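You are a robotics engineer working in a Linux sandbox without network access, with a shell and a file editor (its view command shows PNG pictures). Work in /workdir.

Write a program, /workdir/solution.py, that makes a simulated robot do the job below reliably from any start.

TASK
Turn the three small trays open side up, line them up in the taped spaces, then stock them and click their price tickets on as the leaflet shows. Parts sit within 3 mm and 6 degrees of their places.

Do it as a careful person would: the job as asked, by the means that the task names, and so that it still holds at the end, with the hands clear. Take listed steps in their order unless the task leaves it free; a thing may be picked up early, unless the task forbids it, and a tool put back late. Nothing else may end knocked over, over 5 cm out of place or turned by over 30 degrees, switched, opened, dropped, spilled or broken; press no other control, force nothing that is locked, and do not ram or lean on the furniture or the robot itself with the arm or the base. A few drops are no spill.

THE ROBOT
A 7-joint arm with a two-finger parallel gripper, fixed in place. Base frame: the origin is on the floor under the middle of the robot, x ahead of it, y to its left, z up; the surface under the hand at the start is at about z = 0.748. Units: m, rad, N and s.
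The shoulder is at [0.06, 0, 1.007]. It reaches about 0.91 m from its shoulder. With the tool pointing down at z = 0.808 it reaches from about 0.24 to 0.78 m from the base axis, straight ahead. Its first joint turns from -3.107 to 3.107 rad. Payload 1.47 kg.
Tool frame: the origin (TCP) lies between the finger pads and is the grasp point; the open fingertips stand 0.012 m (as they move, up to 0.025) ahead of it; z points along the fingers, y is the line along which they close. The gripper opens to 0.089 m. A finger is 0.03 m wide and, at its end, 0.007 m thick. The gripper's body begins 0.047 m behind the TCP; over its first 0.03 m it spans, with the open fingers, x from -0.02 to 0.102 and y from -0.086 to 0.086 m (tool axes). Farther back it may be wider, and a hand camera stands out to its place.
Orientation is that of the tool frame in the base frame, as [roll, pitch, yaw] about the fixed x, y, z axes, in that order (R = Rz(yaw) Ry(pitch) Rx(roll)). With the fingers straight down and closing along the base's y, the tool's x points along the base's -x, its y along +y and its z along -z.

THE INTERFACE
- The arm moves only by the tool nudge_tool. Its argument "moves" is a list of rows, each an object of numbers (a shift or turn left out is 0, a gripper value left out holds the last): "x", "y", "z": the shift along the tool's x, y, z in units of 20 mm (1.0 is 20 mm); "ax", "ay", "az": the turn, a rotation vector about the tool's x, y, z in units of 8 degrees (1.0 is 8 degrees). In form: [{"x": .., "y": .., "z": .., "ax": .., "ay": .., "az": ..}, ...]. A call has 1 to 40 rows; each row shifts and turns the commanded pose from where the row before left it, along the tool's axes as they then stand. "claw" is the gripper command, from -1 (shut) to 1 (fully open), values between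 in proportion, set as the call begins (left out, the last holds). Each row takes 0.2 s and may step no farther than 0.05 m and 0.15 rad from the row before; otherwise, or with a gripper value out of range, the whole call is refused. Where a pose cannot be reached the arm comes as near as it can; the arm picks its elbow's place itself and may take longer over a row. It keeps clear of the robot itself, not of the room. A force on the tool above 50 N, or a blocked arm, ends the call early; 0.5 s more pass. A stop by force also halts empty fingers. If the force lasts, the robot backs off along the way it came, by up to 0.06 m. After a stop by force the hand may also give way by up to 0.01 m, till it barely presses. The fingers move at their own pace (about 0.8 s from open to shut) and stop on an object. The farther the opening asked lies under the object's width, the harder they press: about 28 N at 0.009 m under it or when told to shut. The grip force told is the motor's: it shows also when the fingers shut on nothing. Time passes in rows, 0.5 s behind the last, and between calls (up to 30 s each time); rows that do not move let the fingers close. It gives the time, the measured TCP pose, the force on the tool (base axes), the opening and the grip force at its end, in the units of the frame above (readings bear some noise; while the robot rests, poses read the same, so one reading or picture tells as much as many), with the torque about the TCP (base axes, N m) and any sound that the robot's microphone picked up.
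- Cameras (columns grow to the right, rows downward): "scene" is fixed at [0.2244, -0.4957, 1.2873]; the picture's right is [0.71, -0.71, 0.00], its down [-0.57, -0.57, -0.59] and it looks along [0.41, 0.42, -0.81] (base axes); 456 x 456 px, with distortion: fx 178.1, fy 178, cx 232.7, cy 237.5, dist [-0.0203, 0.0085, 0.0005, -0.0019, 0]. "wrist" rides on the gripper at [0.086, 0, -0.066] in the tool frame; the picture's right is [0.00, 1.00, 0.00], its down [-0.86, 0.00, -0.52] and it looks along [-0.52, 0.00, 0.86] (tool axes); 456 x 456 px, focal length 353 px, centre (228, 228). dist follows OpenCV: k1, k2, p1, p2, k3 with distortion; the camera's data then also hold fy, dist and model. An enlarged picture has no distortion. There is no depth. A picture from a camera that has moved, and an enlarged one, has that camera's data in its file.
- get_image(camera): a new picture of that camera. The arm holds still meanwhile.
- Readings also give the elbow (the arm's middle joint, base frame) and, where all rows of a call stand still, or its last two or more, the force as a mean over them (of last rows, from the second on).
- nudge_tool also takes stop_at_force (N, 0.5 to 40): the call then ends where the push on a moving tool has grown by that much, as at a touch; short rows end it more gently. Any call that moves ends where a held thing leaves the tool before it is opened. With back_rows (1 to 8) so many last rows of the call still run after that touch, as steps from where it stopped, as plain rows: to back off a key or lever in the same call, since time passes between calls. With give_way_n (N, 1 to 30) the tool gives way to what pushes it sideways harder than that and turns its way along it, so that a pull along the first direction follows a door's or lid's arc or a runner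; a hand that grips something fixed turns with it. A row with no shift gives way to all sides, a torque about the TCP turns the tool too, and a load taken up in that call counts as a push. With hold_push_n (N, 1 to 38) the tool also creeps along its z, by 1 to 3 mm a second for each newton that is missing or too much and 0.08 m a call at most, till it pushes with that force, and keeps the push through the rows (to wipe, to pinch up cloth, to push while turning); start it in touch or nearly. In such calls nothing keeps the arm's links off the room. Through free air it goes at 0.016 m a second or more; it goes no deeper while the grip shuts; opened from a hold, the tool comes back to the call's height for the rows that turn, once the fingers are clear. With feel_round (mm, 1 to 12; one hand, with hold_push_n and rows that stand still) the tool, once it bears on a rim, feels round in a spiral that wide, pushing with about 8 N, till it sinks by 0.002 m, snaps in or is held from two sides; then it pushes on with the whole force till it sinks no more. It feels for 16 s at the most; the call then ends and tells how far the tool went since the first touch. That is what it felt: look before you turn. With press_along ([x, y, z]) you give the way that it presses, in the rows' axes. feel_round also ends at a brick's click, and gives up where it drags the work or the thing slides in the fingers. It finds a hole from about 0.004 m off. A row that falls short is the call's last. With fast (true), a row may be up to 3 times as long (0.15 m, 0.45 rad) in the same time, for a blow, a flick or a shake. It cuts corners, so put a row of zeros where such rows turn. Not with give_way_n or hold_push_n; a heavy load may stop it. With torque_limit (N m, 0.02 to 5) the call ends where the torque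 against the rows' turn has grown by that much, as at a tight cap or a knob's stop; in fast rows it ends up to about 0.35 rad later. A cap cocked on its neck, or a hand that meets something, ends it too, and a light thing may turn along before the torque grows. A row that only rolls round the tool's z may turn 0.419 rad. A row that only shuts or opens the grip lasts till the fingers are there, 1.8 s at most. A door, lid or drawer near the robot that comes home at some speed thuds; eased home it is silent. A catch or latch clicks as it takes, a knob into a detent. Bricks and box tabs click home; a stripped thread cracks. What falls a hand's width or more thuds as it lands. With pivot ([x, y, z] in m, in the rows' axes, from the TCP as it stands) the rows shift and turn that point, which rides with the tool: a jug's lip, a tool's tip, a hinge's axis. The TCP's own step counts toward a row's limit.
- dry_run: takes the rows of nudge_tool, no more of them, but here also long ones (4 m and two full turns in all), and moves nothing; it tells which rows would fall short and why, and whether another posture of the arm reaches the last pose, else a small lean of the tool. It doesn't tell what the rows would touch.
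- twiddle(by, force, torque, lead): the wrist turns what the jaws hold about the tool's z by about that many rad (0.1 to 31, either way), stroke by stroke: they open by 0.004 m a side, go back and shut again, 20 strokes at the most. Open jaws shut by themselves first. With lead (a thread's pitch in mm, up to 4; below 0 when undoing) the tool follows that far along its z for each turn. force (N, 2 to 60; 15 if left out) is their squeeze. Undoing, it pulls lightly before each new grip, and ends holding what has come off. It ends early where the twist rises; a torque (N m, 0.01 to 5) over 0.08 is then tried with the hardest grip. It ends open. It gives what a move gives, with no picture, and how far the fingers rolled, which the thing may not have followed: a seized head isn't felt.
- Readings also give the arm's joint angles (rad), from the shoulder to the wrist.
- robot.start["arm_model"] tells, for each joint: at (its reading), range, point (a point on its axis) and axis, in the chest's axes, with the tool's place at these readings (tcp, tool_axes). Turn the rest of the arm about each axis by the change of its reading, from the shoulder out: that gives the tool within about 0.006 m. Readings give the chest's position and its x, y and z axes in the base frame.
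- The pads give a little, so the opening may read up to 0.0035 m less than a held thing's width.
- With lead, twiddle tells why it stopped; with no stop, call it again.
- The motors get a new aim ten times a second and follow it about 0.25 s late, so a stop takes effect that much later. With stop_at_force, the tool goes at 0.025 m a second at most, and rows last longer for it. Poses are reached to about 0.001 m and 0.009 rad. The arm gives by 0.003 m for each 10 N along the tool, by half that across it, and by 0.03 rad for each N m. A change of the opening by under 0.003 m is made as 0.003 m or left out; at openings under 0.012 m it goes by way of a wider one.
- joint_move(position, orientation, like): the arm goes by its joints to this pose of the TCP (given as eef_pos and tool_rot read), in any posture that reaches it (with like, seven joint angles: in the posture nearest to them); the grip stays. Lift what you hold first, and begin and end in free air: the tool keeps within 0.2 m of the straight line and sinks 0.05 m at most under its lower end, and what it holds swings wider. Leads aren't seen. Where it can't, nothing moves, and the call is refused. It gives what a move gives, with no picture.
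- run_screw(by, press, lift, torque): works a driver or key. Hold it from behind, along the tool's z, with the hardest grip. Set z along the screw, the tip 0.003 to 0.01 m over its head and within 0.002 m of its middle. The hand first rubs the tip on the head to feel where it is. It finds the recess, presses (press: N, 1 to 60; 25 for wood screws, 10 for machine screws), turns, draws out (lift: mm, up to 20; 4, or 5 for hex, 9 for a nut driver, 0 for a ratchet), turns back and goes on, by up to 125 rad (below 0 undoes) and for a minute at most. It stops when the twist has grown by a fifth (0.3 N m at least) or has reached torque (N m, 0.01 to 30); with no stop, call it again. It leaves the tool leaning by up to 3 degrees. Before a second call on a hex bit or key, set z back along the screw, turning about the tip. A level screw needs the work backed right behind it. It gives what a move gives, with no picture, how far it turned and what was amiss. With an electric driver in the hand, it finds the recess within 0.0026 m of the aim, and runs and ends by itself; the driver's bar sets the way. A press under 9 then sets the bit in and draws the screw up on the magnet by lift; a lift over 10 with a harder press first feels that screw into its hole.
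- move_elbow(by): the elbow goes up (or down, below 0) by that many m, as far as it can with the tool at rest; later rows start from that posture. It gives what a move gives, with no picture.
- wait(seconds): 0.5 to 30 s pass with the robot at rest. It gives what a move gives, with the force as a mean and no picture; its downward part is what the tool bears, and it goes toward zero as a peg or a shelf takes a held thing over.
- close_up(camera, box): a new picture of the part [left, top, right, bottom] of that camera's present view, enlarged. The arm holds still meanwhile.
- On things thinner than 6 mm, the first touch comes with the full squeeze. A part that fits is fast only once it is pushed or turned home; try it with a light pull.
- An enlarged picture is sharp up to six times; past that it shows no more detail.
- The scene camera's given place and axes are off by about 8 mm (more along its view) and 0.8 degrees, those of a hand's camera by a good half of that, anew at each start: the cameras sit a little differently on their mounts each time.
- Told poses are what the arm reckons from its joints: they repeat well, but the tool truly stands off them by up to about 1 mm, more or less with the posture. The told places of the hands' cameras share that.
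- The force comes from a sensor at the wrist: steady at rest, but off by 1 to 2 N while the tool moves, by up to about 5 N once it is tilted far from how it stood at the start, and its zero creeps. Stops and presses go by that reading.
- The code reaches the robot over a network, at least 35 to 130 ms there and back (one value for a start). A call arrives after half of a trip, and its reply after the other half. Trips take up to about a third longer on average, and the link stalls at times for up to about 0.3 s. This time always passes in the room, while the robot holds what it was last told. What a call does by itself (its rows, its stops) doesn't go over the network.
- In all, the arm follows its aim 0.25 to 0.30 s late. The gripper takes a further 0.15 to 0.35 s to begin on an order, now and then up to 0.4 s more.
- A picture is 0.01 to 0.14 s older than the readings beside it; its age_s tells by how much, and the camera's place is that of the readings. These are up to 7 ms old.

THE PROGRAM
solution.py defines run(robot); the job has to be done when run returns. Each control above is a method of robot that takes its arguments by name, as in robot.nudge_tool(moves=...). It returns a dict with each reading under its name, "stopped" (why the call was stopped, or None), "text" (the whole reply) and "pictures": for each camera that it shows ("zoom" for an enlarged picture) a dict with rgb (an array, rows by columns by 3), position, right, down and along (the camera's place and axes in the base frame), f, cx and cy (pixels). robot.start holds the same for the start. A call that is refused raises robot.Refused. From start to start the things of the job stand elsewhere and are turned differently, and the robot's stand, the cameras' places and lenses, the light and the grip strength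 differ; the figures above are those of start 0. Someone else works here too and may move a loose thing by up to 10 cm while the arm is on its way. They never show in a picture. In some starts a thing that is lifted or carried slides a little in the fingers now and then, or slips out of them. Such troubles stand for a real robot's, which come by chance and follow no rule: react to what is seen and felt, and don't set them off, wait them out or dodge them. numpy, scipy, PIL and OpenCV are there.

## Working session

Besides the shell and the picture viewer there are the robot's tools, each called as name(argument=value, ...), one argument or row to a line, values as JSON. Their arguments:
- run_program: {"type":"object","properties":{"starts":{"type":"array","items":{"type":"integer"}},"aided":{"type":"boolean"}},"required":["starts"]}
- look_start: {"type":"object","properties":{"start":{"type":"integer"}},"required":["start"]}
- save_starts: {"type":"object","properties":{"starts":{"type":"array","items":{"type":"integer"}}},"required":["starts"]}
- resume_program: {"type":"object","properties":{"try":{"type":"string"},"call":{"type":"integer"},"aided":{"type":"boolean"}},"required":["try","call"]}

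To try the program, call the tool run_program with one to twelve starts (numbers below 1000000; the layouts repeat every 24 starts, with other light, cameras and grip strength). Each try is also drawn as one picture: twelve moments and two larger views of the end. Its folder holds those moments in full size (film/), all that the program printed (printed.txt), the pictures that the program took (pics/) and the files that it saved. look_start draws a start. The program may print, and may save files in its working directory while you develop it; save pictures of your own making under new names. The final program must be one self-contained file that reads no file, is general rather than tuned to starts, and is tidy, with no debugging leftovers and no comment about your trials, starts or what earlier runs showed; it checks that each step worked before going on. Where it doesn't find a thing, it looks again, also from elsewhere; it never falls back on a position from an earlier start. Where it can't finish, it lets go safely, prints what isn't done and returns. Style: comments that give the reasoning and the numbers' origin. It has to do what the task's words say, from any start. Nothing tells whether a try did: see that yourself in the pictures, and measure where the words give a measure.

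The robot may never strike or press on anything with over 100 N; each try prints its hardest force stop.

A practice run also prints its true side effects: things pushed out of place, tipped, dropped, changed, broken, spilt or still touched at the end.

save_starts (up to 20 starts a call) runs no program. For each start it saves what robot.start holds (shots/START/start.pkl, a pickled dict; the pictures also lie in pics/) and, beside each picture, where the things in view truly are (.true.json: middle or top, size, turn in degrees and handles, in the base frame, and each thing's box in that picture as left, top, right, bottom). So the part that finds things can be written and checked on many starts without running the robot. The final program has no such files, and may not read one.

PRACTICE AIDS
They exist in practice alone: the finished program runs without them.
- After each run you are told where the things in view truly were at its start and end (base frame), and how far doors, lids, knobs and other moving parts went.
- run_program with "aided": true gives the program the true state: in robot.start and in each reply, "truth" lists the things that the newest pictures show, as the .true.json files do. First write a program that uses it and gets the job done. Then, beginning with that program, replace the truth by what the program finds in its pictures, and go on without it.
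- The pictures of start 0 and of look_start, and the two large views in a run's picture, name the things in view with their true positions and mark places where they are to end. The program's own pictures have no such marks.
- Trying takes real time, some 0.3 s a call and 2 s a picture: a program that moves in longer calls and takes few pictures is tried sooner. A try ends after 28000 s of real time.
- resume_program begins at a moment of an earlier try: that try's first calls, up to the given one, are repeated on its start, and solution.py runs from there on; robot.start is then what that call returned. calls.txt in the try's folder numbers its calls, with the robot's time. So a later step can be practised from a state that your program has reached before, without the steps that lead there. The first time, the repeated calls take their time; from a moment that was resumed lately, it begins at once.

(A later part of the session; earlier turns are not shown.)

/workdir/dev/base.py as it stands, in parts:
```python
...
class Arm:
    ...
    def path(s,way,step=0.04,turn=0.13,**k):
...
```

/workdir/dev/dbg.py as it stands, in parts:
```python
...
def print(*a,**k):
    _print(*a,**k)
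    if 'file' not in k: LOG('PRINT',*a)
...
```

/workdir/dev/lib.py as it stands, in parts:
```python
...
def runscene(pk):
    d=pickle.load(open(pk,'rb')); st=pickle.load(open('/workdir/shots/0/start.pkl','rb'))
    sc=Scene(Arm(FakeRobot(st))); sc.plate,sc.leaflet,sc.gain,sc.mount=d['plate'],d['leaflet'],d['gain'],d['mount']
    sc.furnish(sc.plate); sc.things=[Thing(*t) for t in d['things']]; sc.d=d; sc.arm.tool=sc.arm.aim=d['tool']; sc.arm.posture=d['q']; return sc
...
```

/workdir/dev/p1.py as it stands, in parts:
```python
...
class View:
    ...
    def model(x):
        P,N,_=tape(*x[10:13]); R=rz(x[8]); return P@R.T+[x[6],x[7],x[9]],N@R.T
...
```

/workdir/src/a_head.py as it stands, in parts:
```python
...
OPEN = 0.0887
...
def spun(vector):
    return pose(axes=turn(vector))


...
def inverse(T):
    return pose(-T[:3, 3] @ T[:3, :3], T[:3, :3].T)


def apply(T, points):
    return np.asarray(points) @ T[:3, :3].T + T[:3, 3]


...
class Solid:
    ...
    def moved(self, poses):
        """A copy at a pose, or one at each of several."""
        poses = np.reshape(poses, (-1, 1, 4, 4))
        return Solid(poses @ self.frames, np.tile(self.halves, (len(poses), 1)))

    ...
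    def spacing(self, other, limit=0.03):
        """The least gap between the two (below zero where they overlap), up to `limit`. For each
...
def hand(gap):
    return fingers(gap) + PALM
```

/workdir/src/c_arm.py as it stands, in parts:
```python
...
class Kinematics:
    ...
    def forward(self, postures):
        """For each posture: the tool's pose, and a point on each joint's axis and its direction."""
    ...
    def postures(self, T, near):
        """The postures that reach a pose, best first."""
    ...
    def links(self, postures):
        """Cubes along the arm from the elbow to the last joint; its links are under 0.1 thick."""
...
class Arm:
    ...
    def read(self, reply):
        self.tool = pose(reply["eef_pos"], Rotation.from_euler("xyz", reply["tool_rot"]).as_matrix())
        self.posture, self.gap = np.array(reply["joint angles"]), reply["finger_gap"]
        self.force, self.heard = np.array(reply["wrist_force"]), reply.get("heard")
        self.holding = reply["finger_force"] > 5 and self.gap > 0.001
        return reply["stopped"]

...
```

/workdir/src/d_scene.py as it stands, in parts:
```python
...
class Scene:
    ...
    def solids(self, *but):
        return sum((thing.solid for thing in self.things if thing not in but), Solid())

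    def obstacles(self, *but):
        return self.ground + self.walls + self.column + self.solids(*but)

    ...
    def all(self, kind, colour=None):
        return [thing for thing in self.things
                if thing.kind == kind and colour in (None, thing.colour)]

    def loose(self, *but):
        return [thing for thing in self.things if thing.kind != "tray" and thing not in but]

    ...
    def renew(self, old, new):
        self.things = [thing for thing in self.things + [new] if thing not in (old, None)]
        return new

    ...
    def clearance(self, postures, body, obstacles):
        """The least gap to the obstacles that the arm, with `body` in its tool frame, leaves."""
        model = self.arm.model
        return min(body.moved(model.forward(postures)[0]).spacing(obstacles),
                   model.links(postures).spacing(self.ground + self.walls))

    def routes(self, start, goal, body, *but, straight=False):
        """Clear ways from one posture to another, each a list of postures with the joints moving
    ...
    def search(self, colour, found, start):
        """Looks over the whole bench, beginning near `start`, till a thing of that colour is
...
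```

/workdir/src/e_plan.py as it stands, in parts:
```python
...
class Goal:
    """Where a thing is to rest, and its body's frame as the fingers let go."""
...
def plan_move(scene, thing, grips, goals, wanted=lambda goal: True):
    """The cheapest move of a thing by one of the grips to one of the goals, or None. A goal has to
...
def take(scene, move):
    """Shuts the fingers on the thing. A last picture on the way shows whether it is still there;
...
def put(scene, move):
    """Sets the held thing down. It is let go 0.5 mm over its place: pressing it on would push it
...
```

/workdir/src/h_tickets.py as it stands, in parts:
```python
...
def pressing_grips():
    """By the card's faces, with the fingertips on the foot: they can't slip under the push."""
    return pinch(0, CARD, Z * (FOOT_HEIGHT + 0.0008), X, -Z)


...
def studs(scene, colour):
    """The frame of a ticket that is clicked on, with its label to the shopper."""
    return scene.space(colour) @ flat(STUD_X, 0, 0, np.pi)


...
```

```bash
cd /workdir && cat dev/lib.py | head -60; grep -n "Trying\|INJECT\|SWUNG\|REFUSED\|DRY" runs/051_start10/log.txt | cut -c1-220
```

```text
import glob,pickle,time,sys
for f in sorted(glob.glob('/workdir/src/*.py')): exec(compile(open(f).read(),f,'exec'))
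np.set_printoptions(precision=2,suppress=True,linewidth=200)
CAL=pickle.load(open('/workdir/data/cal.pkl','rb'))
def loadv(s,t='t',cal=True):
    log,st=pickle.load(open(f'/workdir/data/{t}{s}.pkl','rb')); x,g=CAL[s]; V=[]
    if not cal: g=white_balance(log[1:4])
    for p in log: V.append(View(p,fingers(OPEN).moved(pose(p['p'],p['R'])),g,x[:6]*cal))
    return V,flat(x[6],x[7],x[9],x[8]),st
def overlay(v,things,k=2):
    im=cv2.resize(np.clip(v.rgb*(0.5+0.5*v.clear[...,None]),0,255).astype('u1'),None,fx=k,fy=k,interpolation=cv2.INTER_CUBIC)
    for t in things:
        if v.pixel(t.place)<=0.05/v.focal: continue
        for u in v.project(t.outline(v)[0])*k: cv2.circle(im,(int(u[0]),int(u[1])),1,(255,0,0),-1)
        u=v.project(t.place)*k; cv2.putText(im,f'{t.kind[0]}{t.state[0]}{t.quality:.2f}',(int(u[0])-25,int(u[1])),0,.5,(255,0,255),2)
        if t.state=='lying': cv2.line(im,tuple(map(int,u)),tuple(map(int,v.project(t.place+0.03*t.frame[:3,0])*k)),(0,0,0),2)
    return im
def show(ims,cols,f='/workdir/tmp/a.png'):
    ims=list(ims)
    while len(ims)%cols: ims.append(ims[0]*0)
    cv2.imwrite(f,np.vstack([np.hstack(ims[i:i+cols]) for i in range(0,len(ims),cols)])[...,::-1])

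class FakeRobot:
    class Refused(Exception): pass
    def __init__(s,st): s.start=st
def offline(s):
    V,pl,st=loadv(s); p2,m,L=pickle.load(open('/workdir/data/cal2.pkl','rb'))[s]
    sc=Scene(Arm(FakeRobot(st))); sc.plate=p2; sc.leaflet=L; sc.mount=m; sc.furnish(p2)
    for v in V: v.remount(m)
    return sc,V
def pack(T): return [(t.kind,t.colour,t.state,t.frame,t.quality) for t in T]
def loaded(s):
    sc,V=offline(s); sc.things=[Thing(*t) for t in pickle.load(open('/workdir/data/things.pkl','rb'))[s]]; return sc
import json,os

def runscene(pk):
    d=pickle.load(open(pk,'rb')); st=pickle.load(open('/workdir/shots/0/start.pkl','rb'))
    sc=Scene(Arm(FakeRobot(st))); sc.plate,sc.leaflet,sc.gain,sc.mount=d['plate'],d['leaflet'],d['gain'],d['mount']
    sc.furnish(sc.plate); sc.things=[Thing(*t) for t in d['things']]; sc.d=d; sc.arm.tool=sc.arm.aim=d['tool']; sc.arm.posture=d['q']; return sc
def runview(sc,png,gap=OPEN):
    j=json.load(open(png[:-4]+'.json')); p={k:np.array(j[k]) for k in ('position','right','down','along','f','cx','cy')}; p['rgb']=cv2.imread(png)[...,::-1]
    up=-p['down']; z=np.cos(CAMERA_TILT)*p['along']+np.sin(CAMERA_TILT)*up; T=tool_pose(p['position'],p['right'],z)@pose(-CAMERA)
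    return View(p,fingers(gap).moved(T),sc.gain,sc.mount)
import glob,json
def picof(pk):
    """the wrist picture that belongs to a notice pickle"""
    d=pickle.load(open(pk,'rb')); eye=apply(d['tool'],CAMERA); run=os.path.dirname(pk); n=int(pk[-8:-4])
    fs=sorted(glob.glob(run+'/pics/*_wrist.json'),key=lambda f:int(os.path.basename(f).split('_')[0]))[1:]
    ns=[int(l.split()[0]) for l in open(run+'/calls.txt') if 'get_image' in l][-len(fs):]
    c=[(np.linalg.norm(np.array(json.load(open(f))['position'])-eye),f,k) for f,k in zip(fs,ns)]
    c=[(abs(k-n),f) for e,f,k in c if e<min(x[0] for x in c)+1e-3]
    return min(c)[1][:-5]+'.png'
def LOG(*a): pass
def SHOW(*a): pass
def KEEP(*a): pass
def DBG(*a): pass
15:[66 t99 cpu16] PRINT Trying to slide the tray for the blue cartons to where it is turned: the fingers found nothing to press on.
140:[400 t642 cpu32] INJECT blue carton [140.1 102.7 125.4]
141:[401 t644 cpu32] PRINT Trying to stock the blue cartons: injected drop.
162:[468 t745 cpu35] PRINT Trying to stock the blue cartons: stopped in row 5: the held thing left the tool; the commanded pose is now the measured one.
173:[496 t790 cpu36] INJECT blue carton [  22.7 -199.3  135.9]
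174:[497 t791 cpu36] PRINT Trying to stock the blue cartons: injected drop.
220:[628 t1001 cpu41] INJECT blue carton [  13.  -271.8  137.5]
221:[629 t1002 cpu41] PRINT Trying to stock the blue cartons: injected drop.
266:[765 t1210 cpu47] PRINT Trying to click the green ticket on: the tool hasn't got where it was sent.
272:[779 t1230 cpu48] PRINT Trying to click the green ticket on: the tool hasn't got where it was sent.
288:[828 t1301 cpu50] INJECT green ticket [ 38.7  21.4 112.1]
289:[829 t1302 cpu50] PRINT Trying to click the green ticket on: injected drop.
347:[1009 t1577 cpu77] PRINT Trying to click the yellow ticket on: stopped in row 20: the held thing left the tool; the commanded pose is now the measured one.
369:[1086 t1708 cpu84] PRINT Trying to click the yellow ticket on: the yellow ticket met something over its place.
371:[1096 t1723 cpu84] PRINT Trying to click the yellow ticket on: the yellow ticket isn't where it was.
389:[1178 t1855 cpu91] INJECT yellow ticket [-121.8  101.3  115.7]
391:[1179 t1856 cpu91] PRINT Trying to click the yellow ticket on: injected drop.
395:[1245 t1948 cpu99] REFUSED [-0.1 -0.5  1.   2.4  0.1  1.   1.3] [-0.2 -0.8  1.4  2.5 -0.1  1.   2.5]
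399:[1255 t1960 cpu99] REFUSED [ 0.1 -0.6  0.7  2.3  0.2  1.   1.3] [-0.4 -1.   1.5  2.3  0.3  1.1  2.2]
403:[1266 t1975 cpu99] REFUSED [-0.1 -0.6  0.8  2.5  0.1  1.   1.8] [-0.4 -0.8  1.2  2.5  0.2  1.1  2.6]
414:[1302 t2033 cpu106] REFUSED [ 0.1 -0.7  0.5  2.8  0.3  1.3  0.7] [-0.5 -1.1  0.8  3.   0.8  1.2 -0.4]
416:[1306 t2040 cpu106] PRINT Trying to click the yellow ticket on: the fingers met something at the yellow ticket.
419:[1310 t2047 cpu107] REFUSED [-0.1 -1.   0.4  3.   0.4  1.1  1. ] [-0.3 -1.1  0.6  3.   0.6  1.1  1.9]
420:[1312 t2050 cpu107] REFUSED [-0.3 -1.1  0.5  3.   0.5  1.1  1.9] [-0.5 -1.1  0.8  3.   0.8  1.1  2.8]
422:[1316 t2059 cpu107] PRINT Trying to click the yellow ticket on: the tool hasn't got where it was sent.
447:[1403 t2202 cpu114] INJECT yellow ticket [-118.5   76.1  117. ]
449:[1404 t2204 cpu114] PRINT Trying to click the yellow ticket on: injected drop.
523:[1614 t2504 cpu126] PRINT Trying to check the green cartons and their tray: the tray doesn't come to its space.
528:[1631 t2525 cpu127] REFUSED [ 0.1 -0.3  0.5  2.3  0.4  1.   0.2] [-0.2 -0.7  1.   2.3  0.4  1.1  1.2]
529:[1633 t2527 cpu127] REFUSED [-0.1 -0.6  0.9  2.3  0.3  1.   1.3] [-0.4 -1.   1.5  2.4  0.3  1.1  2.2]
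533:[1644 t2541 cpu127] REFUSED [-0.1 -0.6  0.8  2.5  0.1  1.   1.7] [-0.3 -0.8  1.2  2.5  0.2  1.1  2.6]
537:[1647 t2544 cpu127] REFUSED [-0.2 -0.7  1.1  2.6  0.   1.1  2.7] [ 0.3 -0.7  0.6  2.5 -0.   1.2  1.6]
555:[1718 t2656 cpu129] PRINT Trying to check the green cartons and their tray: the tray doesn't come to its space.
557:[1730 t2674 cpu129] REFUSED [ 0.1 -0.5  1.   2.4  0.1  1.3  1.5] [ 0.1 -0.6  1.3  2.5 -0.1  1.3  2.6]
575:[1796 t2781 cpu131] PRINT Trying to check the green cartons and their tray: the tray doesn't come to its space.
592:[1857 t2874 cpu133] PRINT Trying to check the green cartons and their tray: the tray doesn't come to its space.
```

```bash
cd /workdir && ls runs/051_start19/*.pkl | tail -3; cat > tmp/t2.py <<'E'
exec(open('dev/lib.py').read())
sc=runscene(sorted(glob.glob('runs/051_start19/n*.pkl'))[-1])
print([ (str(t),t.state,apply(inverse(sc.plate),t.place)) for t in sc.loose() if t.kind=='ticket'])
t=sc.all('ticket','green')[0]
seat=studs(sc,'green')
sc.arm.posture=np.array([0.9,-0.2,0.1,2.5,0.2,0.6,-2.1])
for half in (0,np.pi):
    t2=sc.renew(t,replace(t,frame=t.frame@spun(Z*half))); t=t2
    seated=replace(t,state='up',frame=seat)
    m=plan_move(sc,t,pressing_grips(),[Goal(0,seated,seat)])
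    if not m: print('none'); continue
    print(t.frame[:3,0],m.take.postures[0],m.put.postures[0])
    for g in (OPEN,m.take.opening):
        print(g,'clear goal',sc.clearance([m.take.postures[0]],hand(g),sc.obstacles()),'start',sc.clearance([sc.arm.posture],hand(g),sc.obstacles()), next(sc.routes(sc.arm.posture,m.take.postures[0],hand(g)),None))
    T=m.take.path[0]
    for n,o in (('ground',sc.ground),('walls',sc.walls),('col',sc.column),('things',sc.solids())): print(n,hand(OPEN).moved(T).spacing(o), sc.arm.model.links([m.take.postures[0]]).spacing(o))
    for a in np.linspace(0,1,11):
        q=sc.arm.posture+a*(m.take.postures[0]-sc.arm.posture); P=sc.arm.model.forward(q)[0]
        print(round(a,1),apply(inverse(sc.plate),P[0,:3,3])*1e3,[round(hand(OPEN).moved(P).spacing(o)*1e3) for o in (sc.ground,sc.walls,sc.column,sc.solids())])
E
python tmp/t2.py
```

```text
runs/051_start19/n0679.pkl
runs/051_start19/n0689.pkl
runs/051_start19/n0700.pkl
[('yellow ticket', 'lying', array([ 0.18, -0.49, -0.02])), ('blue ticket', 'lying', array([ 0.25, -0.42, -0.02])), ('green ticket', 'up', array([-0.11,  0.51, -0.02]))]
[1. 0. 0.] [ 0.94  0.21  0.03  2.12 -0.01  0.82  2.54] [ 0.48 -0.48 -0.02  2.77 -0.01  0.85 -1.1 ]
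0.0887 clear goal 0.028733101954882663 start 0.03 [array([ 0.9 , -0.31,  0.07,  2.32,  0.2 ,  0.6 , -2.1 ]), array([ 0.94, -0.55,  0.  ,  1.9 , -0.01,  0.82,  2.54]), array([ 0.94,  0.21,  0.03,  2.12, -0.01,  0.82,  2.54])]
0.028 clear goal 0.028733101954882663 start 0.03 [array([ 0.9 , -0.41,  0.04,  2.14,  0.2 ,  0.6 , -2.1 ]), array([ 0.94, -0.25,  0.01,  1.99, -0.01,  0.82,  2.54]), array([ 0.94,  0.21,  0.03,  2.12, -0.01,  0.82,  2.54])]
ground 0.03 0.03
walls 0.028732939854367798 0.03
col 0.03 0.03
things 0.03 0.03
0.0 [-165.33  477.84  157.35] [30, 30, 30, 30]
0.1 [-160.88  482.38  153.6 ] [30, 30, 30, 30]
0.2 [-156.16  486.63  149.45] [30, 22, 30, 30]
0.3 [-151.19  490.56  144.91] [30, 10, 30, 30]
0.4 [-145.98  494.17  140.  ] [30, 8, 30, 30]
0.5 [-140.57  497.48  134.73] [30, 28, 30, 30]
0.6 [-134.96  500.46  129.1 ] [30, 18, 30, 30]
0.7 [-129.18  503.13  123.13] [30, 14, 30, 30]
0.8 [-123.24  505.49  116.85] [30, 20, 30, 30]
0.9 [-117.15  507.53  110.25] [30, 29, 30, 30]
1.0 [-110.91  509.24  103.37] [30, 29, 30, 30]
[-1. -0.  0.] [ 0.94  0.21  0.03  2.12 -0.01  0.82  2.54] [ 0.48 -0.48 -0.02  2.77 -0.01  0.85  2.04]
0.0887 clear goal 0.028733101954883395 start 0.03 [array([ 0.9 , -0.31,  0.07,  2.32,  0.2 ,  0.6 , -2.1 ]), array([ 0.94, -0.55,  0.  ,  1.9 , -0.01,  0.82,  2.54]), array([ 0.94,  0.21,  0.03,  2.12, -0.01,  0.82,  2.54])]
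0.028 clear goal 0.028733101954883395 start 0.03 [array([ 0.9 , -0.41,  0.04,  2.14,  0.2 ,  0.6 , -2.1 ]), array([ 0.94, -0.25,  0.01,  1.99, -0.01,  0.82,  2.54]), array([ 0.94,  0.21,  0.03,  2.12, -0.01,  0.82,  2.54])]
ground 0.03 0.03
walls 0.02873293985436777 0.03
col 0.03 0.03
things 0.03 0.03
0.0 [-165.33  477.84  157.35] [30, 30, 30, 30]
0.1 [-160.88  482.38  153.6 ] [30, 30, 30, 30]
0.2 [-156.16  486.63  149.45] [30, 22, 30, 30]
0.3 [-151.19  490.56  144.91] [30, 10, 30, 30]
0.4 [-145.98  494.17  140.  ] [30, 8, 30, 30]
0.5 [-140.57  497.48  134.73] [30, 28, 30, 30]
0.6 [-134.96  500.46  129.1 ] [30, 18, 30, 30]
0.7 [-129.18  503.13  123.13] [30, 14, 30, 30]
0.8 [-123.24  505.49  116.85] [30, 20, 30, 30]
0.9 [-117.15  507.53  110.25] [30, 29, 30, 30]
1.0 [-110.91  509.24  103.37] [30, 29, 30, 30]
```

```bash
cd /workdir && sed -n '256,292p' runs/051_start10/log.txt | cut -c1-230; grep -E "^(75[6-9]|76[0-6]|77[3-9]) " runs/051_start10/trace.txt | cut -c1-150; grep -n -B6 -A1 "hasn't got" runs/051_start9/log.txt | cut -c1-230
```

```text
[741 t1177 cpu46] hover 0.94 1.0 0.47 [0.2 0. ] -0.05
[744 t1183 cpu46] shut tool [ 398.3 -291.7  809.6] err [ 0.2 -0.1  0.5] F [ 0.5 -0.2  0.6] gap 40.0
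[745 t1185 cpu46] put tool [ 399.2 -292.7  809.7] err [-0.2  0.   0.1] F [-0.3  0.5  0.1] gap 40.0
[751 t1192 cpu47] seen blue up [-0.2 -0.6  0. ] -0.21 1.0 1 0.0
[751 t1192 cpu47] stock blue [(array([-0. ,  0.2]), 0.2, 1.0), (array([-0.3,  0.2]), 0.3, 0.98), (array([-0.7,  0.6]), 0.0, 1.0)]
[751 t1192 cpu47] STEP click the green ticket on
[761 t1203 cpu47] examine green ticket [0.3, 0.96, 0.79] [ 255.5 -503.4  -16. ]
[761 t1203 cpu47] examined green ticket lying 0.96 [ 255.4 -503.2  -16. ] z [-0.6  0.8 -0.2] x [ 0.1 -0.2 -1. ]
[761 t1203 cpu47] MOVE ticket green lying -> up cost 2.75 grip 0.62 tilt 60.0 34.31 open 88.7 88.7 rooms 0.2 0.14 from [ 255.4 -503.2  -16. ] to [ 170. -160.  -16.]
[763 t1205 cpu47] hover 1.0 1.0 0.99 [-0.2  0.1] -0.06
[765 t1210 cpu47] PRINT Trying to click the green ticket on: the tool hasn't got where it was sent.
[767 t1214 cpu47] STEP click the green ticket on
[775 t1222 cpu48] examine green ticket [0.51, 0.95, 0.76] [ 255.6 -503.2  -16. ]
[775 t1222 cpu48] examined green ticket lying 0.95 [ 255.4 -503.2  -16. ] z [-0.6  0.8 -0.2] x [ 0.1 -0.2 -1. ]
[775 t1222 cpu48] MOVE ticket green lying -> up cost 3.33 grip 1.07 tilt 60.0 34.31 open 88.7 88.7 rooms 0.2 0.22 from [ 255.4 -503.2  -16. ] to [ 170. -160.  -16.]
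[777 t1224 cpu48] hover 1.0 1.0 0.99 [-0.2 -0. ] 0.0
[779 t1230 cpu48] PRINT Trying to click the green ticket on: the tool hasn't got where it was sent.
[781 t1233 cpu48] STEP click the green ticket on
[791 t1244 cpu49] examine green ticket [0.49, 0.98, 0.7] [ 255.6 -503.4  -16. ]
[791 t1244 cpu49] examined green ticket lying 0.98 [ 255.4 -503.2  -16. ] z [-0.6  0.8 -0.2] x [ 0.1 -0.2 -1. ]
[791 t1244 cpu49] MOVE ticket green lying -> up cost 3.19 grip 0.66 tilt 60.0 34.31 open 88.7 88.7 rooms 0.2 0.14 from [ 255.4 -503.2  -16. ] to [ 170. -160.  -16.]
[793 t1246 cpu49] hover 1.0 1.0 0.99 [-0.5 -0.4] -0.02
[796 t1253 cpu49] shut tool [ 653.  -554.3  763.8] err [ 0.   0.2 -0.2] F [ 0.4 -1.4  1.6] gap 69.9
[798 t1256 cpu49] lifted tool [ 652.4 -554.   848.4] err [-0.6  0.5 -0.6] F [ 0.3 -1.6  0.8] gap 69.9
[800 t1260 cpu49] carried 7 0.0 [ 0.1  0.  -0.2 -0.   0.1  0.  -0.1]
[803 t1266 cpu49] put tool [ 577.  -226.5  769.8] err [0.3 0.1 0.7] F [0.  0.4 1.1] gap 69.9
[818 t1285 cpu50] examine green ticket [1.0, 0.32, 0.35] [ 169.7 -159.8  -16. ]
[818 t1285 cpu50] examined green ticket up 1.0 [ 169.8 -159.9  -16. ] z [0. 0. 1.] x [-0.5  0.9  0. ]
[818 t1285 cpu50] MOVE ticket green up -> up cost 2.45 grip 0.0 tilt 0.0 0.0 open 28.0 28.0 rooms 1.07 1.38 from [ 169.8 -159.9  -16. ] to [-125.  238.    0.]
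[821 t1289 cpu50] hover 0.98 1.0 0.77 [-0.  -0.2] 0.07
[824 t1295 cpu50] shut tool [ 569.7 -214.4  775.1] err [ 0.3 -0.1  0.5] F [0.5 0.2 0.5] gap 4.1
[826 t1298 cpu50] lifted tool [ 569.2 -214.2  859.7] err [-0.2  0.1  0.1] F [ 0.1  0.3 -0.1] gap 4.1
[828 t1301 cpu50] INJECT green ticket [ 38.7  21.4 112.1]
[829 t1302 cpu50] PRINT Trying to click the green ticket on: injected drop.
[831 t1306 cpu50] STEP click the green ticket on
[841 t1317 cpu51] examine green ticket [0.78, 0.55, 0.53] [43.9 18.   3. ]
[849 t1330 cpu54] tumbled [('t', 0.83), ('t', 0.83), ('t', 0.82), ('t', 0.81), ('t', 0.81)] [0.85, 0.85, 0.86, 0.86, 0.86]
756 t1197.1 joint [ 738.  -452.5  933.7] F[-0.1 -0.4  1.1] gap 88.3 0.0 q[-0.5  0.8 -0.   1.3  0.5  0.1 -0. ] 0 
757 t1199.0 joint [ 597.6 -454.7  880. ] F[ 0.2 -1.9  0.9] gap 88.3 0.0 q[-0.4  0.8 -0.   1.6  1.4 -0.6 -0.7] 0 
759 t1200.9 joint [ 712.1 -468.8  933.4] F[ 0.  -0.2  1.2] gap 88.3 0.1 q[-0.5  0.8 -0.   1.4  0.6 -0.  -0. ] 0 
760 t1202.8 joint [ 623.6 -528.5  918.7] F[ 0.5 -0.7  0.6] gap 88.3 0.2 q[-0.7  0.8 -0.1  1.3 -0.2  0.6  0.7] 0 
762 t1205.3 joint [ 653.  -554.5  848.6] F[ 0.4 -1.4  1.1] gap 88.3 0.0 q[-0.4  1.1 -0.4  1.4  0.3 -0.2  0.2] 0 
764 t1206.4 nudge [ 652.6 -555.   832.1] F[ 0.  -1.3  1.3] gap 88.3 0.1 q[-0.4  1.1 -0.4  1.4  0.3 -0.3  0.2] 1 
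765 t1210.5 nudge [ 660.2 -554.1  779.2] F[-0.2 -1.5  1.3] gap 88.3 0.1 q[-0.4  1.3 -0.4  1.2  0.4 -0.3  0.2] 17 
766 t1211.6 wait [ 660.  -554.9  779.8] F[ 0.  -1.6  1.3] gap 88.3 0.0 q[-0.4  1.3 -0.4  1.2  0.4 -0.3  0.2] 0 
774 t1221.8 joint [ 603.8 -544.8  915.7] F[0.2 0.  0.3] gap 88.3 0.2 q[-0.9  0.8  0.1  1.3  0.4  0.5 -0.6] 0 
776 t1224.3 joint [ 653.3 -554.4  848.7] F[-0.1 -0.9  1.9] gap 88.3 0.0 q[-0.4  1.1 -0.4  1.4  0.5 -0.2  0. ] 0 
778 t1225.5 nudge [ 653.5 -554.6  832.5] F[ 0.4 -1.4  1.2] gap 88.3 0.0 q[-0.4  1.1 -0.4  1.3  0.5 -0.3  0. ] 1 
779 t1229.6 nudge [ 660.4 -555.7  784.7] F[ 0.1 -1.5  1.4] gap 88.3 0.1 q[-0.4  1.3 -0.4  1.2  0.5 -0.3  0.1] 17 
133-[467 t687 cpu34] MOVE carton yellow askew -> up cost 3.75 grip 1.57 tilt 51.78 30.0 open 64.0 64.0 rooms 0.95 0.31 from [ 31.  -42.9  46.2] to [205.  80. -16.]
134-[472 t696 cpu34] hover 0.59 1.0 0.85 [-0.1 -0.2] -0.68
135-[475 t703 cpu35] shut tool [ 377.4 -141.4  816.5] err [ 0.6 -0.3  0.5] F [ 0.7  0.  -0.2] gap 39.3
136-[477 t706 cpu35] lifted tool [ 377.3 -142.8  900.7] err [ 0.6 -1.  -0.3] F [ 0.4  0.  -1. ] gap 39.3
137-[479 t711 cpu35] carried 9 0.07 [-2.8 -1.7  1.9 -1.  -2.  -2.5  2.5]
138-[480 t711 cpu35] REFUSED [-2.6 -1.3  1.9  0.8 -2.6 -1.4  1.4] [ 0.2  0.4 -0.   1.8 -0.6  1.1 -1.1]
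139:[484 t733 cpu35] PRINT Trying to stock the yellow cartons: the tool hasn't got where it was sent.
140-[492 t781 cpu35] SOUND ['thud']
```

```bash
cd /workdir && sed -n '340,452p' runs/051_start10/log.txt | grep -v "REFUSED\|barcode\|STEP" | cut -c1-210
```

```text
[998 t1555 cpu76] examine yellow ticket [0.27, 1.0, 0.64] [ 168.4 -440.4  -16. ]
[998 t1555 cpu76] examined yellow ticket lying 1.0 [ 168.5 -440.7  -16. ] z [ 0.5  0.9 -0.2] x [-0.1 -0.2 -1. ]
[998 t1555 cpu77] MOVE ticket yellow lying -> up cost 4.33 grip 0.38 tilt 44.0 57.31 open 88.7 88.7 rooms 0.31 0.36 from [ 168.5 -440.7  -16. ] to [-110. -510.  -16.]
[1002 t1562 cpu77] hover 1.0 1.0 0.99 [0.2 0.4] -0.04
[1005 t1569 cpu77] shut tool [ 569.2 -493.1  765.3] err [-0.3 -0.5 -0.1] F [ 0.5 -2.4  0.9] gap 69.9
[1007 t1572 cpu77] lifted tool [ 569.3 -492.4  849.8] err [-0.2  0.2 -0.6] F [ 0.7 -2.4  0.3] gap 69.9
[1009 t1577 cpu77] STOPPED nudge_tool stopped in row 20: the held thing left the tool; the commanded pose is now the measured one
[1009 t1577 cpu77] PRINT Trying to click the yellow ticket on: stopped in row 20: the held thing left the tool; the commanded pose is now the measured one.
[1021 t1593 cpu77] examine yellow ticket [0.4, 0.56, 0.67] [-122.9 -463.5  -16. ]
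[1027 t1601 cpu82] tumbled [('c', 0.52), ('c', 0.51), ('c', 0.5), ('c', 0.5), ('c', 0.5), ('t', 0.67), ('t', 0.67), ('t', 0.66), ('t', 0.61), ('t', 0.61)] [0.97, 0.97, 0.97, 0.76, 0.76]
[1027 t1601 cpu82] examined yellow ticket askew 0.97 [ -98.9 -462.5    4.6] z [-1.  -0.1 -0.2] x [-0.1 -0.3  0.9]
[1027 t1601 cpu83] MOVE ticket yellow askew -> askew cost 4.08 grip 1.67 tilt 16.63 16.63 open 88.7 88.7 rooms 0.07 0.13 from [ -98.9 -462.5    4.6] to [190.5  59.3   6.1]
[1029 t1608 cpu83] hover 1.0 1.0 0.96 [-0.1  0.5] 0.13
[1032 t1615 cpu83] shut tool [ 295.6 -522.2  775.6] err [-0.9 -0.3  0.9] F [-0.7  0.2  0.8] gap 69.9
[1034 t1618 cpu83] lifted tool [ 300.5 -545.6  856.1] err [-0.2  0.2 -0.1] F [-0.3  0.3 -0.2] gap 69.9
[1036 t1624 cpu83] carried 5 0.03 [-0.4  0.   0.5 -0.  -0.3  0.1  0.2]
[1040 t1632 cpu83] put tool [596.5   3.8 777.2] err [-0.1  0.2  0.5] F [ 0.  -0.8  0.2] gap 69.9
[1051 t1645 cpu83] examine yellow ticket [1.0] [190.5  59.3   6.1]
[1051 t1645 cpu83] examined yellow ticket lying 0.99 [205.  43. -16.] z [ 0.6 -0.8 -0.2] x [-0.1  0.2 -1. ]
[1061 t1657 cpu83] examine yellow ticket [0.52, 0.98, 0.63] [205.2  42.9 -16. ]
[1061 t1657 cpu83] examined yellow ticket lying 0.98 [205.1  42.9 -16. ] z [ 0.6 -0.8 -0.2] x [-0.1  0.2 -1. ]
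[1061 t1657 cpu84] MOVE ticket yellow lying -> up cost 4.94 grip 0.88 tilt 36.0 65.31 open 88.7 83.0 rooms 0.33 0.68 from [205.1  42.9 -16. ] to [-110.  510.  -16.]
[1066 t1665 cpu84] hover 1.0 1.0 0.94 [-0.3 -0.2] 0.04
[1069 t1672 cpu84] shut tool [606.2 -13.6 765.6] err [ 0.6 -1.   0.1] F [-0.6  0.  -0.3] gap 69.9
[1071 t1675 cpu84] lifted tool [605.8 -13.5 850.2] err [ 0.2 -0.9 -0.3] F [-0.8  0.3 -0.9] gap 69.9
[1073 t1681 cpu84] carried 7 0.03 [-0.3  0.   0.3 -0.  -0.1  0.1  0. ]
[1080 t1697 cpu84] carried 7 0.03 [ 0.1  0.  -0.2 -0.   0.1  0.  -0.1]
[1083 t1704 cpu84] put tool [605.2 -13.1 767.3] err [0. 0. 0.] F [-0.3 -0.1  0.1] gap 69.9
[1086 t1708 cpu84] PRINT Trying to click the yellow ticket on: the yellow ticket met something over its place.
[1096 t1723 cpu84] PRINT Trying to click the yellow ticket on: the yellow ticket isn't where it was.
[1113 t1745 cpu85] examine yellow None [] [-9.8 87.8 19.7]
[1117 t1749 cpu89] tumbled [('c', 0.82), ('c', 0.82), ('c', 0.82), ('c', 0.82), ('c', 0.82), ('t', 0.59), ('t', 0.58), ('t', 0.58), ('t', 0.58), ('t', 0.58)] [0.99, 0.99, 0.99, 0.99, 0.99]
[1131 t1772 cpu90] examine yellow ticket [0.5, 0.92, 0.58] [194.4  55.2 -16. ]
[1131 t1772 cpu90] examined yellow ticket lying 0.92 [194.8  55.1 -16. ] z [ 0.6 -0.8 -0.2] x [-0.1  0.2 -1. ]
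[1131 t1772 cpu90] MOVE ticket yellow lying -> up cost 4.45 grip 0.39 tilt 44.0 57.31 open 88.7 83.0 rooms 0.35 0.68 from [194.8  55.1 -16. ] to [-110.  510.  -16.]
[1136 t1780 cpu90] hover 1.0 1.0 0.97 [-0.5 -0.4] -0.0
[1139 t1788 cpu90] shut tool [596.5  -1.6 765. ] err [ 0.4 -0.2 -0.4] F [-0.8  0.4  0.2] gap 69.9
[1141 t1791 cpu90] lifted tool [596.4  -1.8 849.8] err [ 0.3 -0.4 -0.6] F [-0.8  0.4 -0.5] gap 69.9
[1143 t1796 cpu90] carried 7 0.03 [-0.3  0.   0.3 -0.  -0.1  0.1  0. ]
[1147 t1804 cpu90] put tool [270.9 455.4 764.3] err [ 0.2 -0.2 -0.5] F [-1.   0.2  1.4] gap 69.9
[1163 t1826 cpu91] examine yellow ticket [1.0, 0.34, 0.44] [-110.9  510.2  -16. ]
[1163 t1826 cpu91] examined yellow ticket up 1.0 [-111.   510.4  -16. ] z [0. 0. 1.] x [-1.  0.  0.]
[1163 t1826 cpu91] MOVE ticket yellow up -> up cost 3.36 grip 0.0 tilt 0.0 0.0 open 28.0 28.0 rooms 1.35 2.01 from [-111.   510.4  -16. ] to [-125.    0.    0.]
[1171 t1841 cpu91] hover 0.99 1.0 0.99 [-0.1  0.7] 0.09
[1174 t1848 cpu91] shut tool [288.  455.7 774.9] err [-0.4 -0.2  0.3] F [-0.1 -0.5  0.7] gap 4.1
[1176 t1851 cpu91] lifted tool [288.4 455.6 859.6] err [-0.  -0.3 -0. ] F [ 0.  -0.5  0.4] gap 4.1
[1178 t1855 cpu91] INJECT yellow ticket [-121.8  101.3  115.7]
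[1179 t1856 cpu91] SOUND ['thud']
[1179 t1856 cpu91] PRINT Trying to click the yellow ticket on: injected drop.
[1193 t1875 cpu92] examine yellow None [] [-9.3 87.9 19.7]
[1201 t1888 cpu96] tumbled [('c', 0.82), ('c', 0.82), ('c', 0.82), ('c', 0.82), ('c', 0.82), ('t', 0.58), ('t', 0.58), ('t', 0.58), ('t', 0.58), ('t', 0.57)] [0.99, 0.99, 0.99, 0.99, 0.99]
[1247 t1951 cpu99] examine green carton [0.99] [ -1.7 252.7   3. ]
[1247 t1951 cpu99] examined green carton up 0.99 [ -1.4 252.8   3. ] z [0. 0. 1.] x [ 1. -0.  0.]
[1257 t1963 cpu99] examine green carton [0.97] [  1.  311.3   3. ]
[1257 t1963 cpu99] examined green carton up 0.97 [  1.3 311.1   3. ] z [0. 0. 1.] x [ 1. -0.  0.]
[1268 t1977 cpu100] examine green carton [0.98] [ -3.6 195.3   3. ]
[1268 t1977 cpu100] examined green carton up 0.98 [ -3.3 194.9   3. ] z [0. 0. 1.] x [ 1. -0.  0.]
[1278 t1992 cpu100] examine yellow carton [0.99] [ 170.  -119.3  -16. ]
[1278 t1992 cpu100] examined yellow carton up 0.99 [ 170.  -119.9  -16. ] z [0. 0. 1.] x [-0.5  0.9  0. ]
[1290 t2010 cpu100] examine yellow ticket [0.49, 0.53, 0.54] [-113.3  106.6    0. ]
[1299 t2023 cpu105] tumbled [('c', 0.5), ('c', 0.49), ('c', 0.49), ('c', 0.49), ('c', 0.49), ('t', 0.73), ('t', 0.73), ('t', 0.73), ('t', 0.72), ('t', 0.72)] [0.96, 0.96, 0.96, 0.96, 0.96]
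[1299 t2023 cpu105] examined yellow ticket askew 0.96 [-119.4  101.3    5.4] z [ 0.6 -0.   0.8] x [ 0.8 -0.  -0.6]
[1299 t2023 cpu106] MOVE ticket yellow askew -> askew cost 3.16 grip 0.14 tilt 6.54 6.54 open 88.7 88.7 rooms 1.54 0.23 from [-119.4  101.3    5.4] to [197.9 148.5  -9.4]
[1304 t2036 cpu106] hover 0.98 1.0 0.85 [0.2 0.1] 0.05
[1306 t2040 cpu106] PRINT Trying to click the yellow ticket on: the fingers met something at the yellow ticket.
[1308 t2044 cpu107] MOVE ticket yellow askew -> askew cost 3.0 grip 0.03 tilt 6.54 6.54 open 88.7 88.7 rooms 1.46 0.25 from [-119.4  101.3    5.4] to [204.6 146.5  -9.4]
[1314 t2054 cpu107] hover 0.95 1.0 0.98 [0.2 0.1] 0.27
[1316 t2059 cpu107] PRINT Trying to click the yellow ticket on: the tool hasn't got where it was sent.
[1318 t2063 cpu108] MOVE ticket yellow askew -> askew cost 3.7 grip 0.85 tilt 6.54 6.54 open 88.7 88.7 rooms 1.4 0.21 from [-119.4  101.3    5.4] to [158.5 247.1  -9.4]
[1321 t2067 cpu108] hover 0.92 1.0 0.88 [1.  0.2] -0.21
[1324 t2074 cpu108] shut tool [291.8  46.5 790.5] err [-1.1  0.  -0.4] F [ 0.6 -0.1  0.5] gap 69.9
[1326 t2078 cpu108] lifted tool [291.7  46.4 875.2] err [-1.2  0.  -0.7] F [ 0.6 -0.1  0.3] gap 69.9
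[1328 t2081 cpu108] carried 6 0.01 [ 0.7  0.1 -0.7 -0.   0.4  0.  -0.3]
[1332 t2089 cpu108] put tool [569.1 185.9 775.9] err [ 0.2 -0.1 -0.6] F [ 0.5 -0.2  0.7] gap 69.9
[1342 t2100 cpu108] examine yellow ticket [0.48] [158.5 247.1  -9.4]
[1348 t2108 cpu112] tumbled [('c', 0.59), ('c', 0.58), ('c', 0.58), ('c', 0.58), ('c', 0.58), ('t', 0.59), ('t', 0.59), ('t', 0.5), ('t', 0.47), ('t', 0.45)] [0.61, 0.4, 0.51, 0.7, 0.66, 0.59, 0.68, 0.59]
[1348 t2108 cpu112] examined yellow ticket lying 0.68 [193.5 225.5 -16. ] z [-0.8  0.5 -0.2] x [ 0.2 -0.1 -1. ]
[1358 t2123 cpu112] examine yellow ticket [0.54, 0.63, 1.0] [193.7 225.3 -16. ]
[1358 t2123 cpu112] examined yellow ticket lying 1.0 [195.8 224.2 -16. ] z [ 0.8 -0.5 -0.2] x [-0.2  0.1 -1. ]
[1358 t2123 cpu113] MOVE ticket yellow lying -> up cost 4.37 grip 0.88 tilt 36.0 65.31 open 88.7 83.0 rooms 0.19 0.68 from [195.8 224.2 -16. ] to [-110.  510.  -16.]
[1361 t2128 cpu113] hover 1.0 1.0 0.52 [-0.4 -0.1] 0.05
[1364 t2135 cpu113] shut tool [596.8 168.3 765.7] err [ 0.3 -0.8  0.2] F [ 0.5 -0.3  0.3] gap 69.9
[1366 t2138 cpu113] lifted tool [597.3 168.4 850.6] err [ 0.8 -0.7  0.1] F [ 0.5 -0.2 -0.3] gap 69.9
[1368 t2145 cpu113] carried 6 0.27 [-0.4  0.   0.5 -0.  -0.1  0.2  0. ]
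[1372 t2153 cpu113] put tool [270.6 455.6 763.9] err [-0.3  0.   0.3] F [-0.4  0.7  1.1] gap 69.9
[1388 t2174 cpu113] examine yellow ticket [1.0, 0.33, 0.46] [-111.2  510.3  -16. ]
[1388 t2174 cpu113] examined yellow ticket up 1.0 [-111.3  510.6  -16. ] z [0. 0. 1.] x [-1. -0.  0.]
[1388 t2174 cpu114] MOVE ticket yellow up -> up cost 3.36 grip 0.0 tilt 0.0 0.0 open 28.0 28.0 rooms 1.35 2.01 from [-111.3  510.6  -16. ] to [-125.    0.    0.]
[1396 t2188 cpu114] hover 1.0 1.0 0.99 [-0.   0.6] -0.04
[1399 t2195 cpu114] shut tool [288.2 456.2 774.8] err [0.1 0.  0.2] F [1.1 0.2 1. ] gap 4.1
[1401 t2198 cpu114] lifted tool [287.8 455.9 859.5] err [-0.3 -0.3 -0.1] F [ 1.1 -0.1  0.6] gap 4.1
[1403 t2202 cpu114] INJECT yellow ticket [-118.5   76.1  117. ]
[1404 t2204 cpu114] SOUND ['thud']
[1404 t2204 cpu114] PRINT Trying to click the yellow ticket on: injected drop.
[1419 t2224 cpu114] examine yellow ticket [0.93, 0.51, 0.41] [-119.6   76.6    0. ]
[1419 t2224 cpu114] examined yellow ticket up 0.93 [-118.9   76.3    0. ] z [0. 0. 1.] x [-1. -0.  0.]
```

```bash
cd /workdir && grep -E "^(47[4-9]|48[0-9]|49[0-3]) " runs/051_start9/trace.txt | cut -c1-150; python - <<'E'
import re
for l in open('runs/051_start10/trace.txt'):
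    n=int(l.split()[0])
    F=[float(x) for x in re.search(r'F\[(.*?)\]',l).group(1).split()]
    if 751<n<1250 and (max(map(abs,F))>2.6 or 'stopped' in l): print(l[:170].rstrip())
E
sed -n '292,340p' runs/051_start10/log.txt | grep -v "REFUSED\|barcode\|STEP\|press \|hover" | cut -c1-210
```

```text
474 t700.7 nudge [ 377.4 -141.3  816.3] F[ 0.7  0.  -0.4] gap 63.6 0.0 q[-0.9  0.4  0.   3.1 -0.6 -1.1 -0.2] 17 
475 t702.7 nudge [ 377.4 -141.4  816.5] F[ 0.7  0.  -0.2] gap 39.3 15.9 q[-0.9  0.4  0.   3.1 -0.6 -1.1 -0.2] 1 
476 t704.1 nudge [ 377.6 -141.   832.4] F[ 0.5  0.2 -1. ] gap 39.3 16.5 q[-0.9  0.3  0.   3.1 -0.7 -1.1 -0.2] 4 
477 t705.7 nudge [ 377.3 -142.8  900.7] F[ 0.4  0.  -1. ] gap 39.3 16.0 q[-1.  -0.2 -0.1  3.1 -1.2 -0.8  0.3] 5 
479 t711.0 nudge [605.4 -18.8 880.5] F[-0.4  0.  -0.7] gap 39.3 16.2 q[-2.6 -1.3  1.9  0.8 -2.6 -1.4  1.4] 23 
481 t719.8 nudge [ 652.4  -12.3 1481.4] F[ 0.7 -1.2 -2.3] gap 39.3 16.2 q[-2.3 -0.6  1.2  0.8 -2.2 -0.7  1.6] 40 
482 t721.4 nudge [ 688.6  -54.1 1396.3] F[ 0.7 -0.5 -1.7] gap 39.3 16.1 q[-2.7 -0.8  1.3  0.4 -2.  -1.   1.7] 23 
483 t730.1 nudge [ 308.7 -118.6 1500.9] F[ 1.3 -2.  -3.2] gap 39.3 15.9 q[-0.4 -1.1  0.   2.4 -2.7  0.5  1.7] 40 
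484 t733.3 nudge [ 185.1 -139.3 1534.7] F[ 1.  -2.5 -3.4] gap 39.3 15.9 q[-0.4 -1.3 -0.1  2.5 -2.8  0.7  1.8] 13 
485 t734.4 wait [ 185.4 -139.4 1534.4] F[ 1.3 -2.4 -3.5] gap 39.3 16.2 q[-0.4 -1.3 -0.1  2.5 -2.8  0.7  1.8] 0 
486 t743.0 nudge [ 304.4 -126.4 1520.6] F[ 0.9 -2.4 -3.5] gap 39.3 16.0 q[-0.4 -1.   0.1  2.4 -2.7  1.1  1.8] 40 
487 t751.6 nudge [ 423.6 -114.1 1507.2] F[ 1.  -2.4 -3.6] gap 39.3 16.0 q[-0.4 -0.6  0.3  2.3 -2.6  1.3  1.8] 40 
488 t760.3 nudge [ 542.6 -100.1 1493.8] F[ 1.2 -2.4 -3.3] gap 39.3 16.2 q[-0.4 -0.2  0.4  2.  -2.6  1.5  1.7] 40 
489 t768.9 nudge [ 662.3  -87.8 1479.9] F[ 1.1 -2.3 -3.6] gap 39.3 16.1 q[-0.3  0.2  0.4  1.6 -2.8  1.6  1.6] 40 
490 t777.5 nudge [ 781.1  -74.7 1466. ] F[ 0.9 -2.4 -3.4] gap 39.3 15.9 q[-0.   0.8  0.2  0.7 -2.8  1.3  1.5] 40 
491 t779.1 nudge [ 791.4  -74.4 1463.8] F[ 1.1 -2.2 -3.7] gap 39.3 15.9 q[-0.   1.   0.2  0.4 -2.8  1.2  1.4] 21 
492 t780.9 nudge [ 791.2  -74.4 1463.9] F[ 1.1 -2.2 -3.2] gap 47.3 0.1 q[-0.   1.   0.2  0.4 -2.8  1.2  1.4] 1 
493 t783.5 nudge [ 721.1  -62.5 1435.9] F[ 1.1 -2.3 -3.2] gap 47.3 0.1 q[ 0.   0.5  0.1  1.4 -2.7  1.6  1.6] 10 
938 t1462.7 nudge [275.  183.7 792.4] F[-1.9 -1.6  8.7] gap 4.1 25.0 q[ 0.6 -0.3  0.1  2.9  0.   0.5 -0.9] 1
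939 t1463.5 nudge [275.1 183.8 792.2] F[-2.4 -0.6 10.8] gap 4.1 25.6 q[ 0.6 -0.3  0.1  2.9  0.   0.5 -0.9] 1
940 t1464.4 nudge [275.1 183.8 792.1] F[-1.9 -3.5 15.9] gap 4.1 25.7 q[ 0.6 -0.3  0.1  2.9  0.   0.5 -0.9] 1
941 t1465.2 nudge [275.1 183.8 792.1] F[-2.  -2.4 17.8] gap 4.1 25.8 q[ 0.6 -0.3  0.1  2.9  0.   0.5 -0.9] 1
942 t1466.1 nudge [275.1 183.3 790.9] F[-4.2 -4.1 21.7] gap 4.1 26.0 q[ 0.6 -0.3  0.1  2.9  0.   0.5 -0.9] 1
943 t1466.9 nudge [275.1 183.3 790.9] F[-3.8 -3.8 23.5] gap 4.1 25.3 q[ 0.6 -0.3  0.1  2.9  0.   0.5 -0.9] 1
944 t1468.2 nudge [275.  183.3 790.9] F[ 3.5  2.7 -7.7] gap 4.1 25.4 q[ 0.6 -0.3  0.1  2.9  0.   0.5 -0.9] 3
1009 t1577.2 nudge [ 292.  -559.8  849.8] F[-0.6  0.7  0.7] gap 63.7 0.1 q[-1.8  0.7  0.5  1.7  0.8  1.   1.1] 21 stopped in row 20: the held thing left the tool; the com
1023 t1596.3 joint [ 272.7 -403.6  884.2] F[ 0.1 -2.7  1.4] gap 88.3 0.1 q[-0.6  0.3  0.   2.5  1.4 -0.9 -0. ] 0
1077 t1688.2 nudge [270.7 456.1 778.5] F[-1.3  0.1  1.8] gap 69.9 15.7 q[ 1.5  0.6  0.1  2.1 -1.4  1.2 -0.5] 9 stopped in row 4: the force on the tool changed by as much
1083 t1703.8 nudge [605.2 -13.1 767.3] F[-0.3 -0.1  0.1] gap 69.9 16.2 q[-0.1  0.9 -0.1  1.3  0.5  1.5 -2.6] 9 stopped in row 9: the force on the tool changed by as much
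1165 t1831.7 joint [ 258.7  492.3 1350.2] F[-2.7  1.2  0.6] gap 88.3 0.0 q[ 1.3 -0.3  0.2  2.1  1.2 -0.5 -0.1] 0
1197 t1883.2 joint [407.  113.7 940.6] F[ 0.4 -2.8  1.9] gap 88.3 0.1 q[ 0.8  0.2 -0.2  1.9 -0.4  1.7  1.8] 0
1198 t1885.3 joint [405.3 150.  916.6] F[ 0.4 -3.2  1.6] gap 88.3 0.1 q[ 0.8  0.4 -0.   1.8 -0.5  1.8  2.9] 0
[849 t1330 cpu54] tumbled [('t', 0.83), ('t', 0.83), ('t', 0.82), ('t', 0.81), ('t', 0.81)] [0.85, 0.85, 0.86, 0.86, 0.86]
[849 t1330 cpu54] examined green ticket up 0.79 [41.3 18.2  3. ] z [0. 0. 1.] x [-1.   0.1  0. ]
[857 t1343 cpu54] examine yellow carton [0.99] [-17.4  22.5   3. ]
[857 t1343 cpu54] examined yellow carton up 0.99 [-18.1  22.1   3. ] z [0. 0. 1.] x [ 1.  -0.1  0. ]
[870 t1363 cpu55] examine yellow carton [0.99] [-14.9 -35.8   3. ]
[870 t1363 cpu55] examined yellow carton up 0.99 [-15.1 -36.    3. ] z [0. 0. 1.] x [ 1.  -0.1  0. ]
[882 t1378 cpu55] examine green ticket [0.84, 0.59, 0.5] [41.1 18.3  3. ]
[890 t1389 cpu58] tumbled [('t', 0.82), ('t', 0.82), ('t', 0.81), ('t', 0.81), ('t', 0.81)] [0.86, 0.86, 0.86, 0.86, 0.86]
[890 t1389 cpu58] examined green ticket up 0.83 [41.2 18.2  3. ] z [0. 0. 1.] x [-1.   0.1  0. ]
[890 t1389 cpu59] MOVE carton yellow up -> up cost 3.72 grip 0.38 tilt 0.0 0.0 open 43.6 64.0 rooms 2.42 0.11 from [-17.3  22.1   3. ] to [ 170. -120.  -16.]
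[897 t1405 cpu59] shut tool [382.  -32.2 818.4] err [-0.2  0.1  0.3] F [-0.1  0.   0.4] gap 39.2
[899 t1408 cpu59] lifted tool [381.6 -32.5 903.3] err [-0.6 -0.2  0.2] F [-0.1  0.3 -0.4] gap 39.2
[901 t1411 cpu59] carried 4 0.01 [ 0.1  0.  -0.1 -0.   0.   0.  -0. ]
[904 t1417 cpu59] put tool [ 569.7 -173.8  800.2] err [0.1 0.5 0.6] F [ 0.   0.2 -0.1] gap 39.2
[919 t1436 cpu60] examine green ticket [0.92, 0.68, 0.62] [41.3 18.   3. ]
[919 t1436 cpu60] examined green ticket up 0.92 [41.3 18.2  3. ] z [0. 0. 1.] x [-1.   0.1  0. ]
[919 t1436 cpu60] MOVE ticket green up -> up cost 4.15 grip 0.0 tilt 0.0 0.0 open 7.6 28.0 rooms 2.8 1.34 from [41.3 18.2  3. ] to [-125.  238.    0.]
[925 t1446 cpu60] shut tool [440.5 -36.2 794.3] err [-0.4 -0.   0.7] F [0.  0.1 0.4] gap 4.1
[927 t1449 cpu60] lifted tool [440.7 -36.  879. ] err [-0.2  0.2  0.4] F [ 0.2 -0.1 -0.2] gap 4.1
[929 t1452 cpu60] carried 4 0.0 [-0.4 -0.1  0.4 -0.   0.3  0.  -0.2]
[942 t1466 cpu60] SOUND ['snap']
[944 t1468 cpu60] pull [ 0.6 -0.3  0.3] [-0.1  0.   0. ] [ 3.5  2.7 -7.7] None
[945 t1469 cpu60] put tool [275.1 183.3 790.9] err [0. 0. 0.] F [0.7 0.5 0.1] gap 4.1
[961 t1490 cpu61] examine green ticket [0.94, 0.39, 0.42] [-125.3  237.7    0. ]
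[961 t1490 cpu61] examined green ticket up 0.94 [-125.1  237.8    0. ] z [0. 0. 1.] x [-1. -0.  0.]
[971 t1502 cpu61] examine yellow ticket [0.32, 0.99, 0.64] [ 176.5 -379.9  -16. ]
[971 t1502 cpu61] examined yellow ticket lying 0.99 [ 176.4 -379.6  -16. ] z [ 1.  -0.1 -0.2] x [-0.2  0.  -1. ]
[971 t1502 cpu75] MOVE ticket yellow lying -> lying cost 7.99 grip 2.02 tilt 18.71 18.71 open 33.0 33.0 rooms 2.3 2.2 from [ 176.4 -379.6  -16. ] to [ 170. -440.  -16.]
[978 t1528 cpu75] shut tool [ 563.2 -426.2  781.6] err [-0.1 -0.7 -0.1] F [ 0.1 -1.   0.5] gap 9.2
[980 t1531 cpu75] lifted tool [ 579.7 -428.3  863.8] err [-0.1 -0.2 -1.2] F [ 0.  -1.1 -0.1] gap 9.2
[982 t1534 cpu75] carried 5 0.0 [-0.2  0.   0.2 -0.  -0.2  0.   0.1]
[985 t1540 cpu75] put tool [ 556.5 -504.4  781.7] err [-0.7 -1.2 -0.5] F [ 0.3 -0.6  0.5] gap 9.2
[998 t1555 cpu76] examine yellow ticket [0.27, 1.0, 0.64] [ 168.4 -440.4  -16. ]
```

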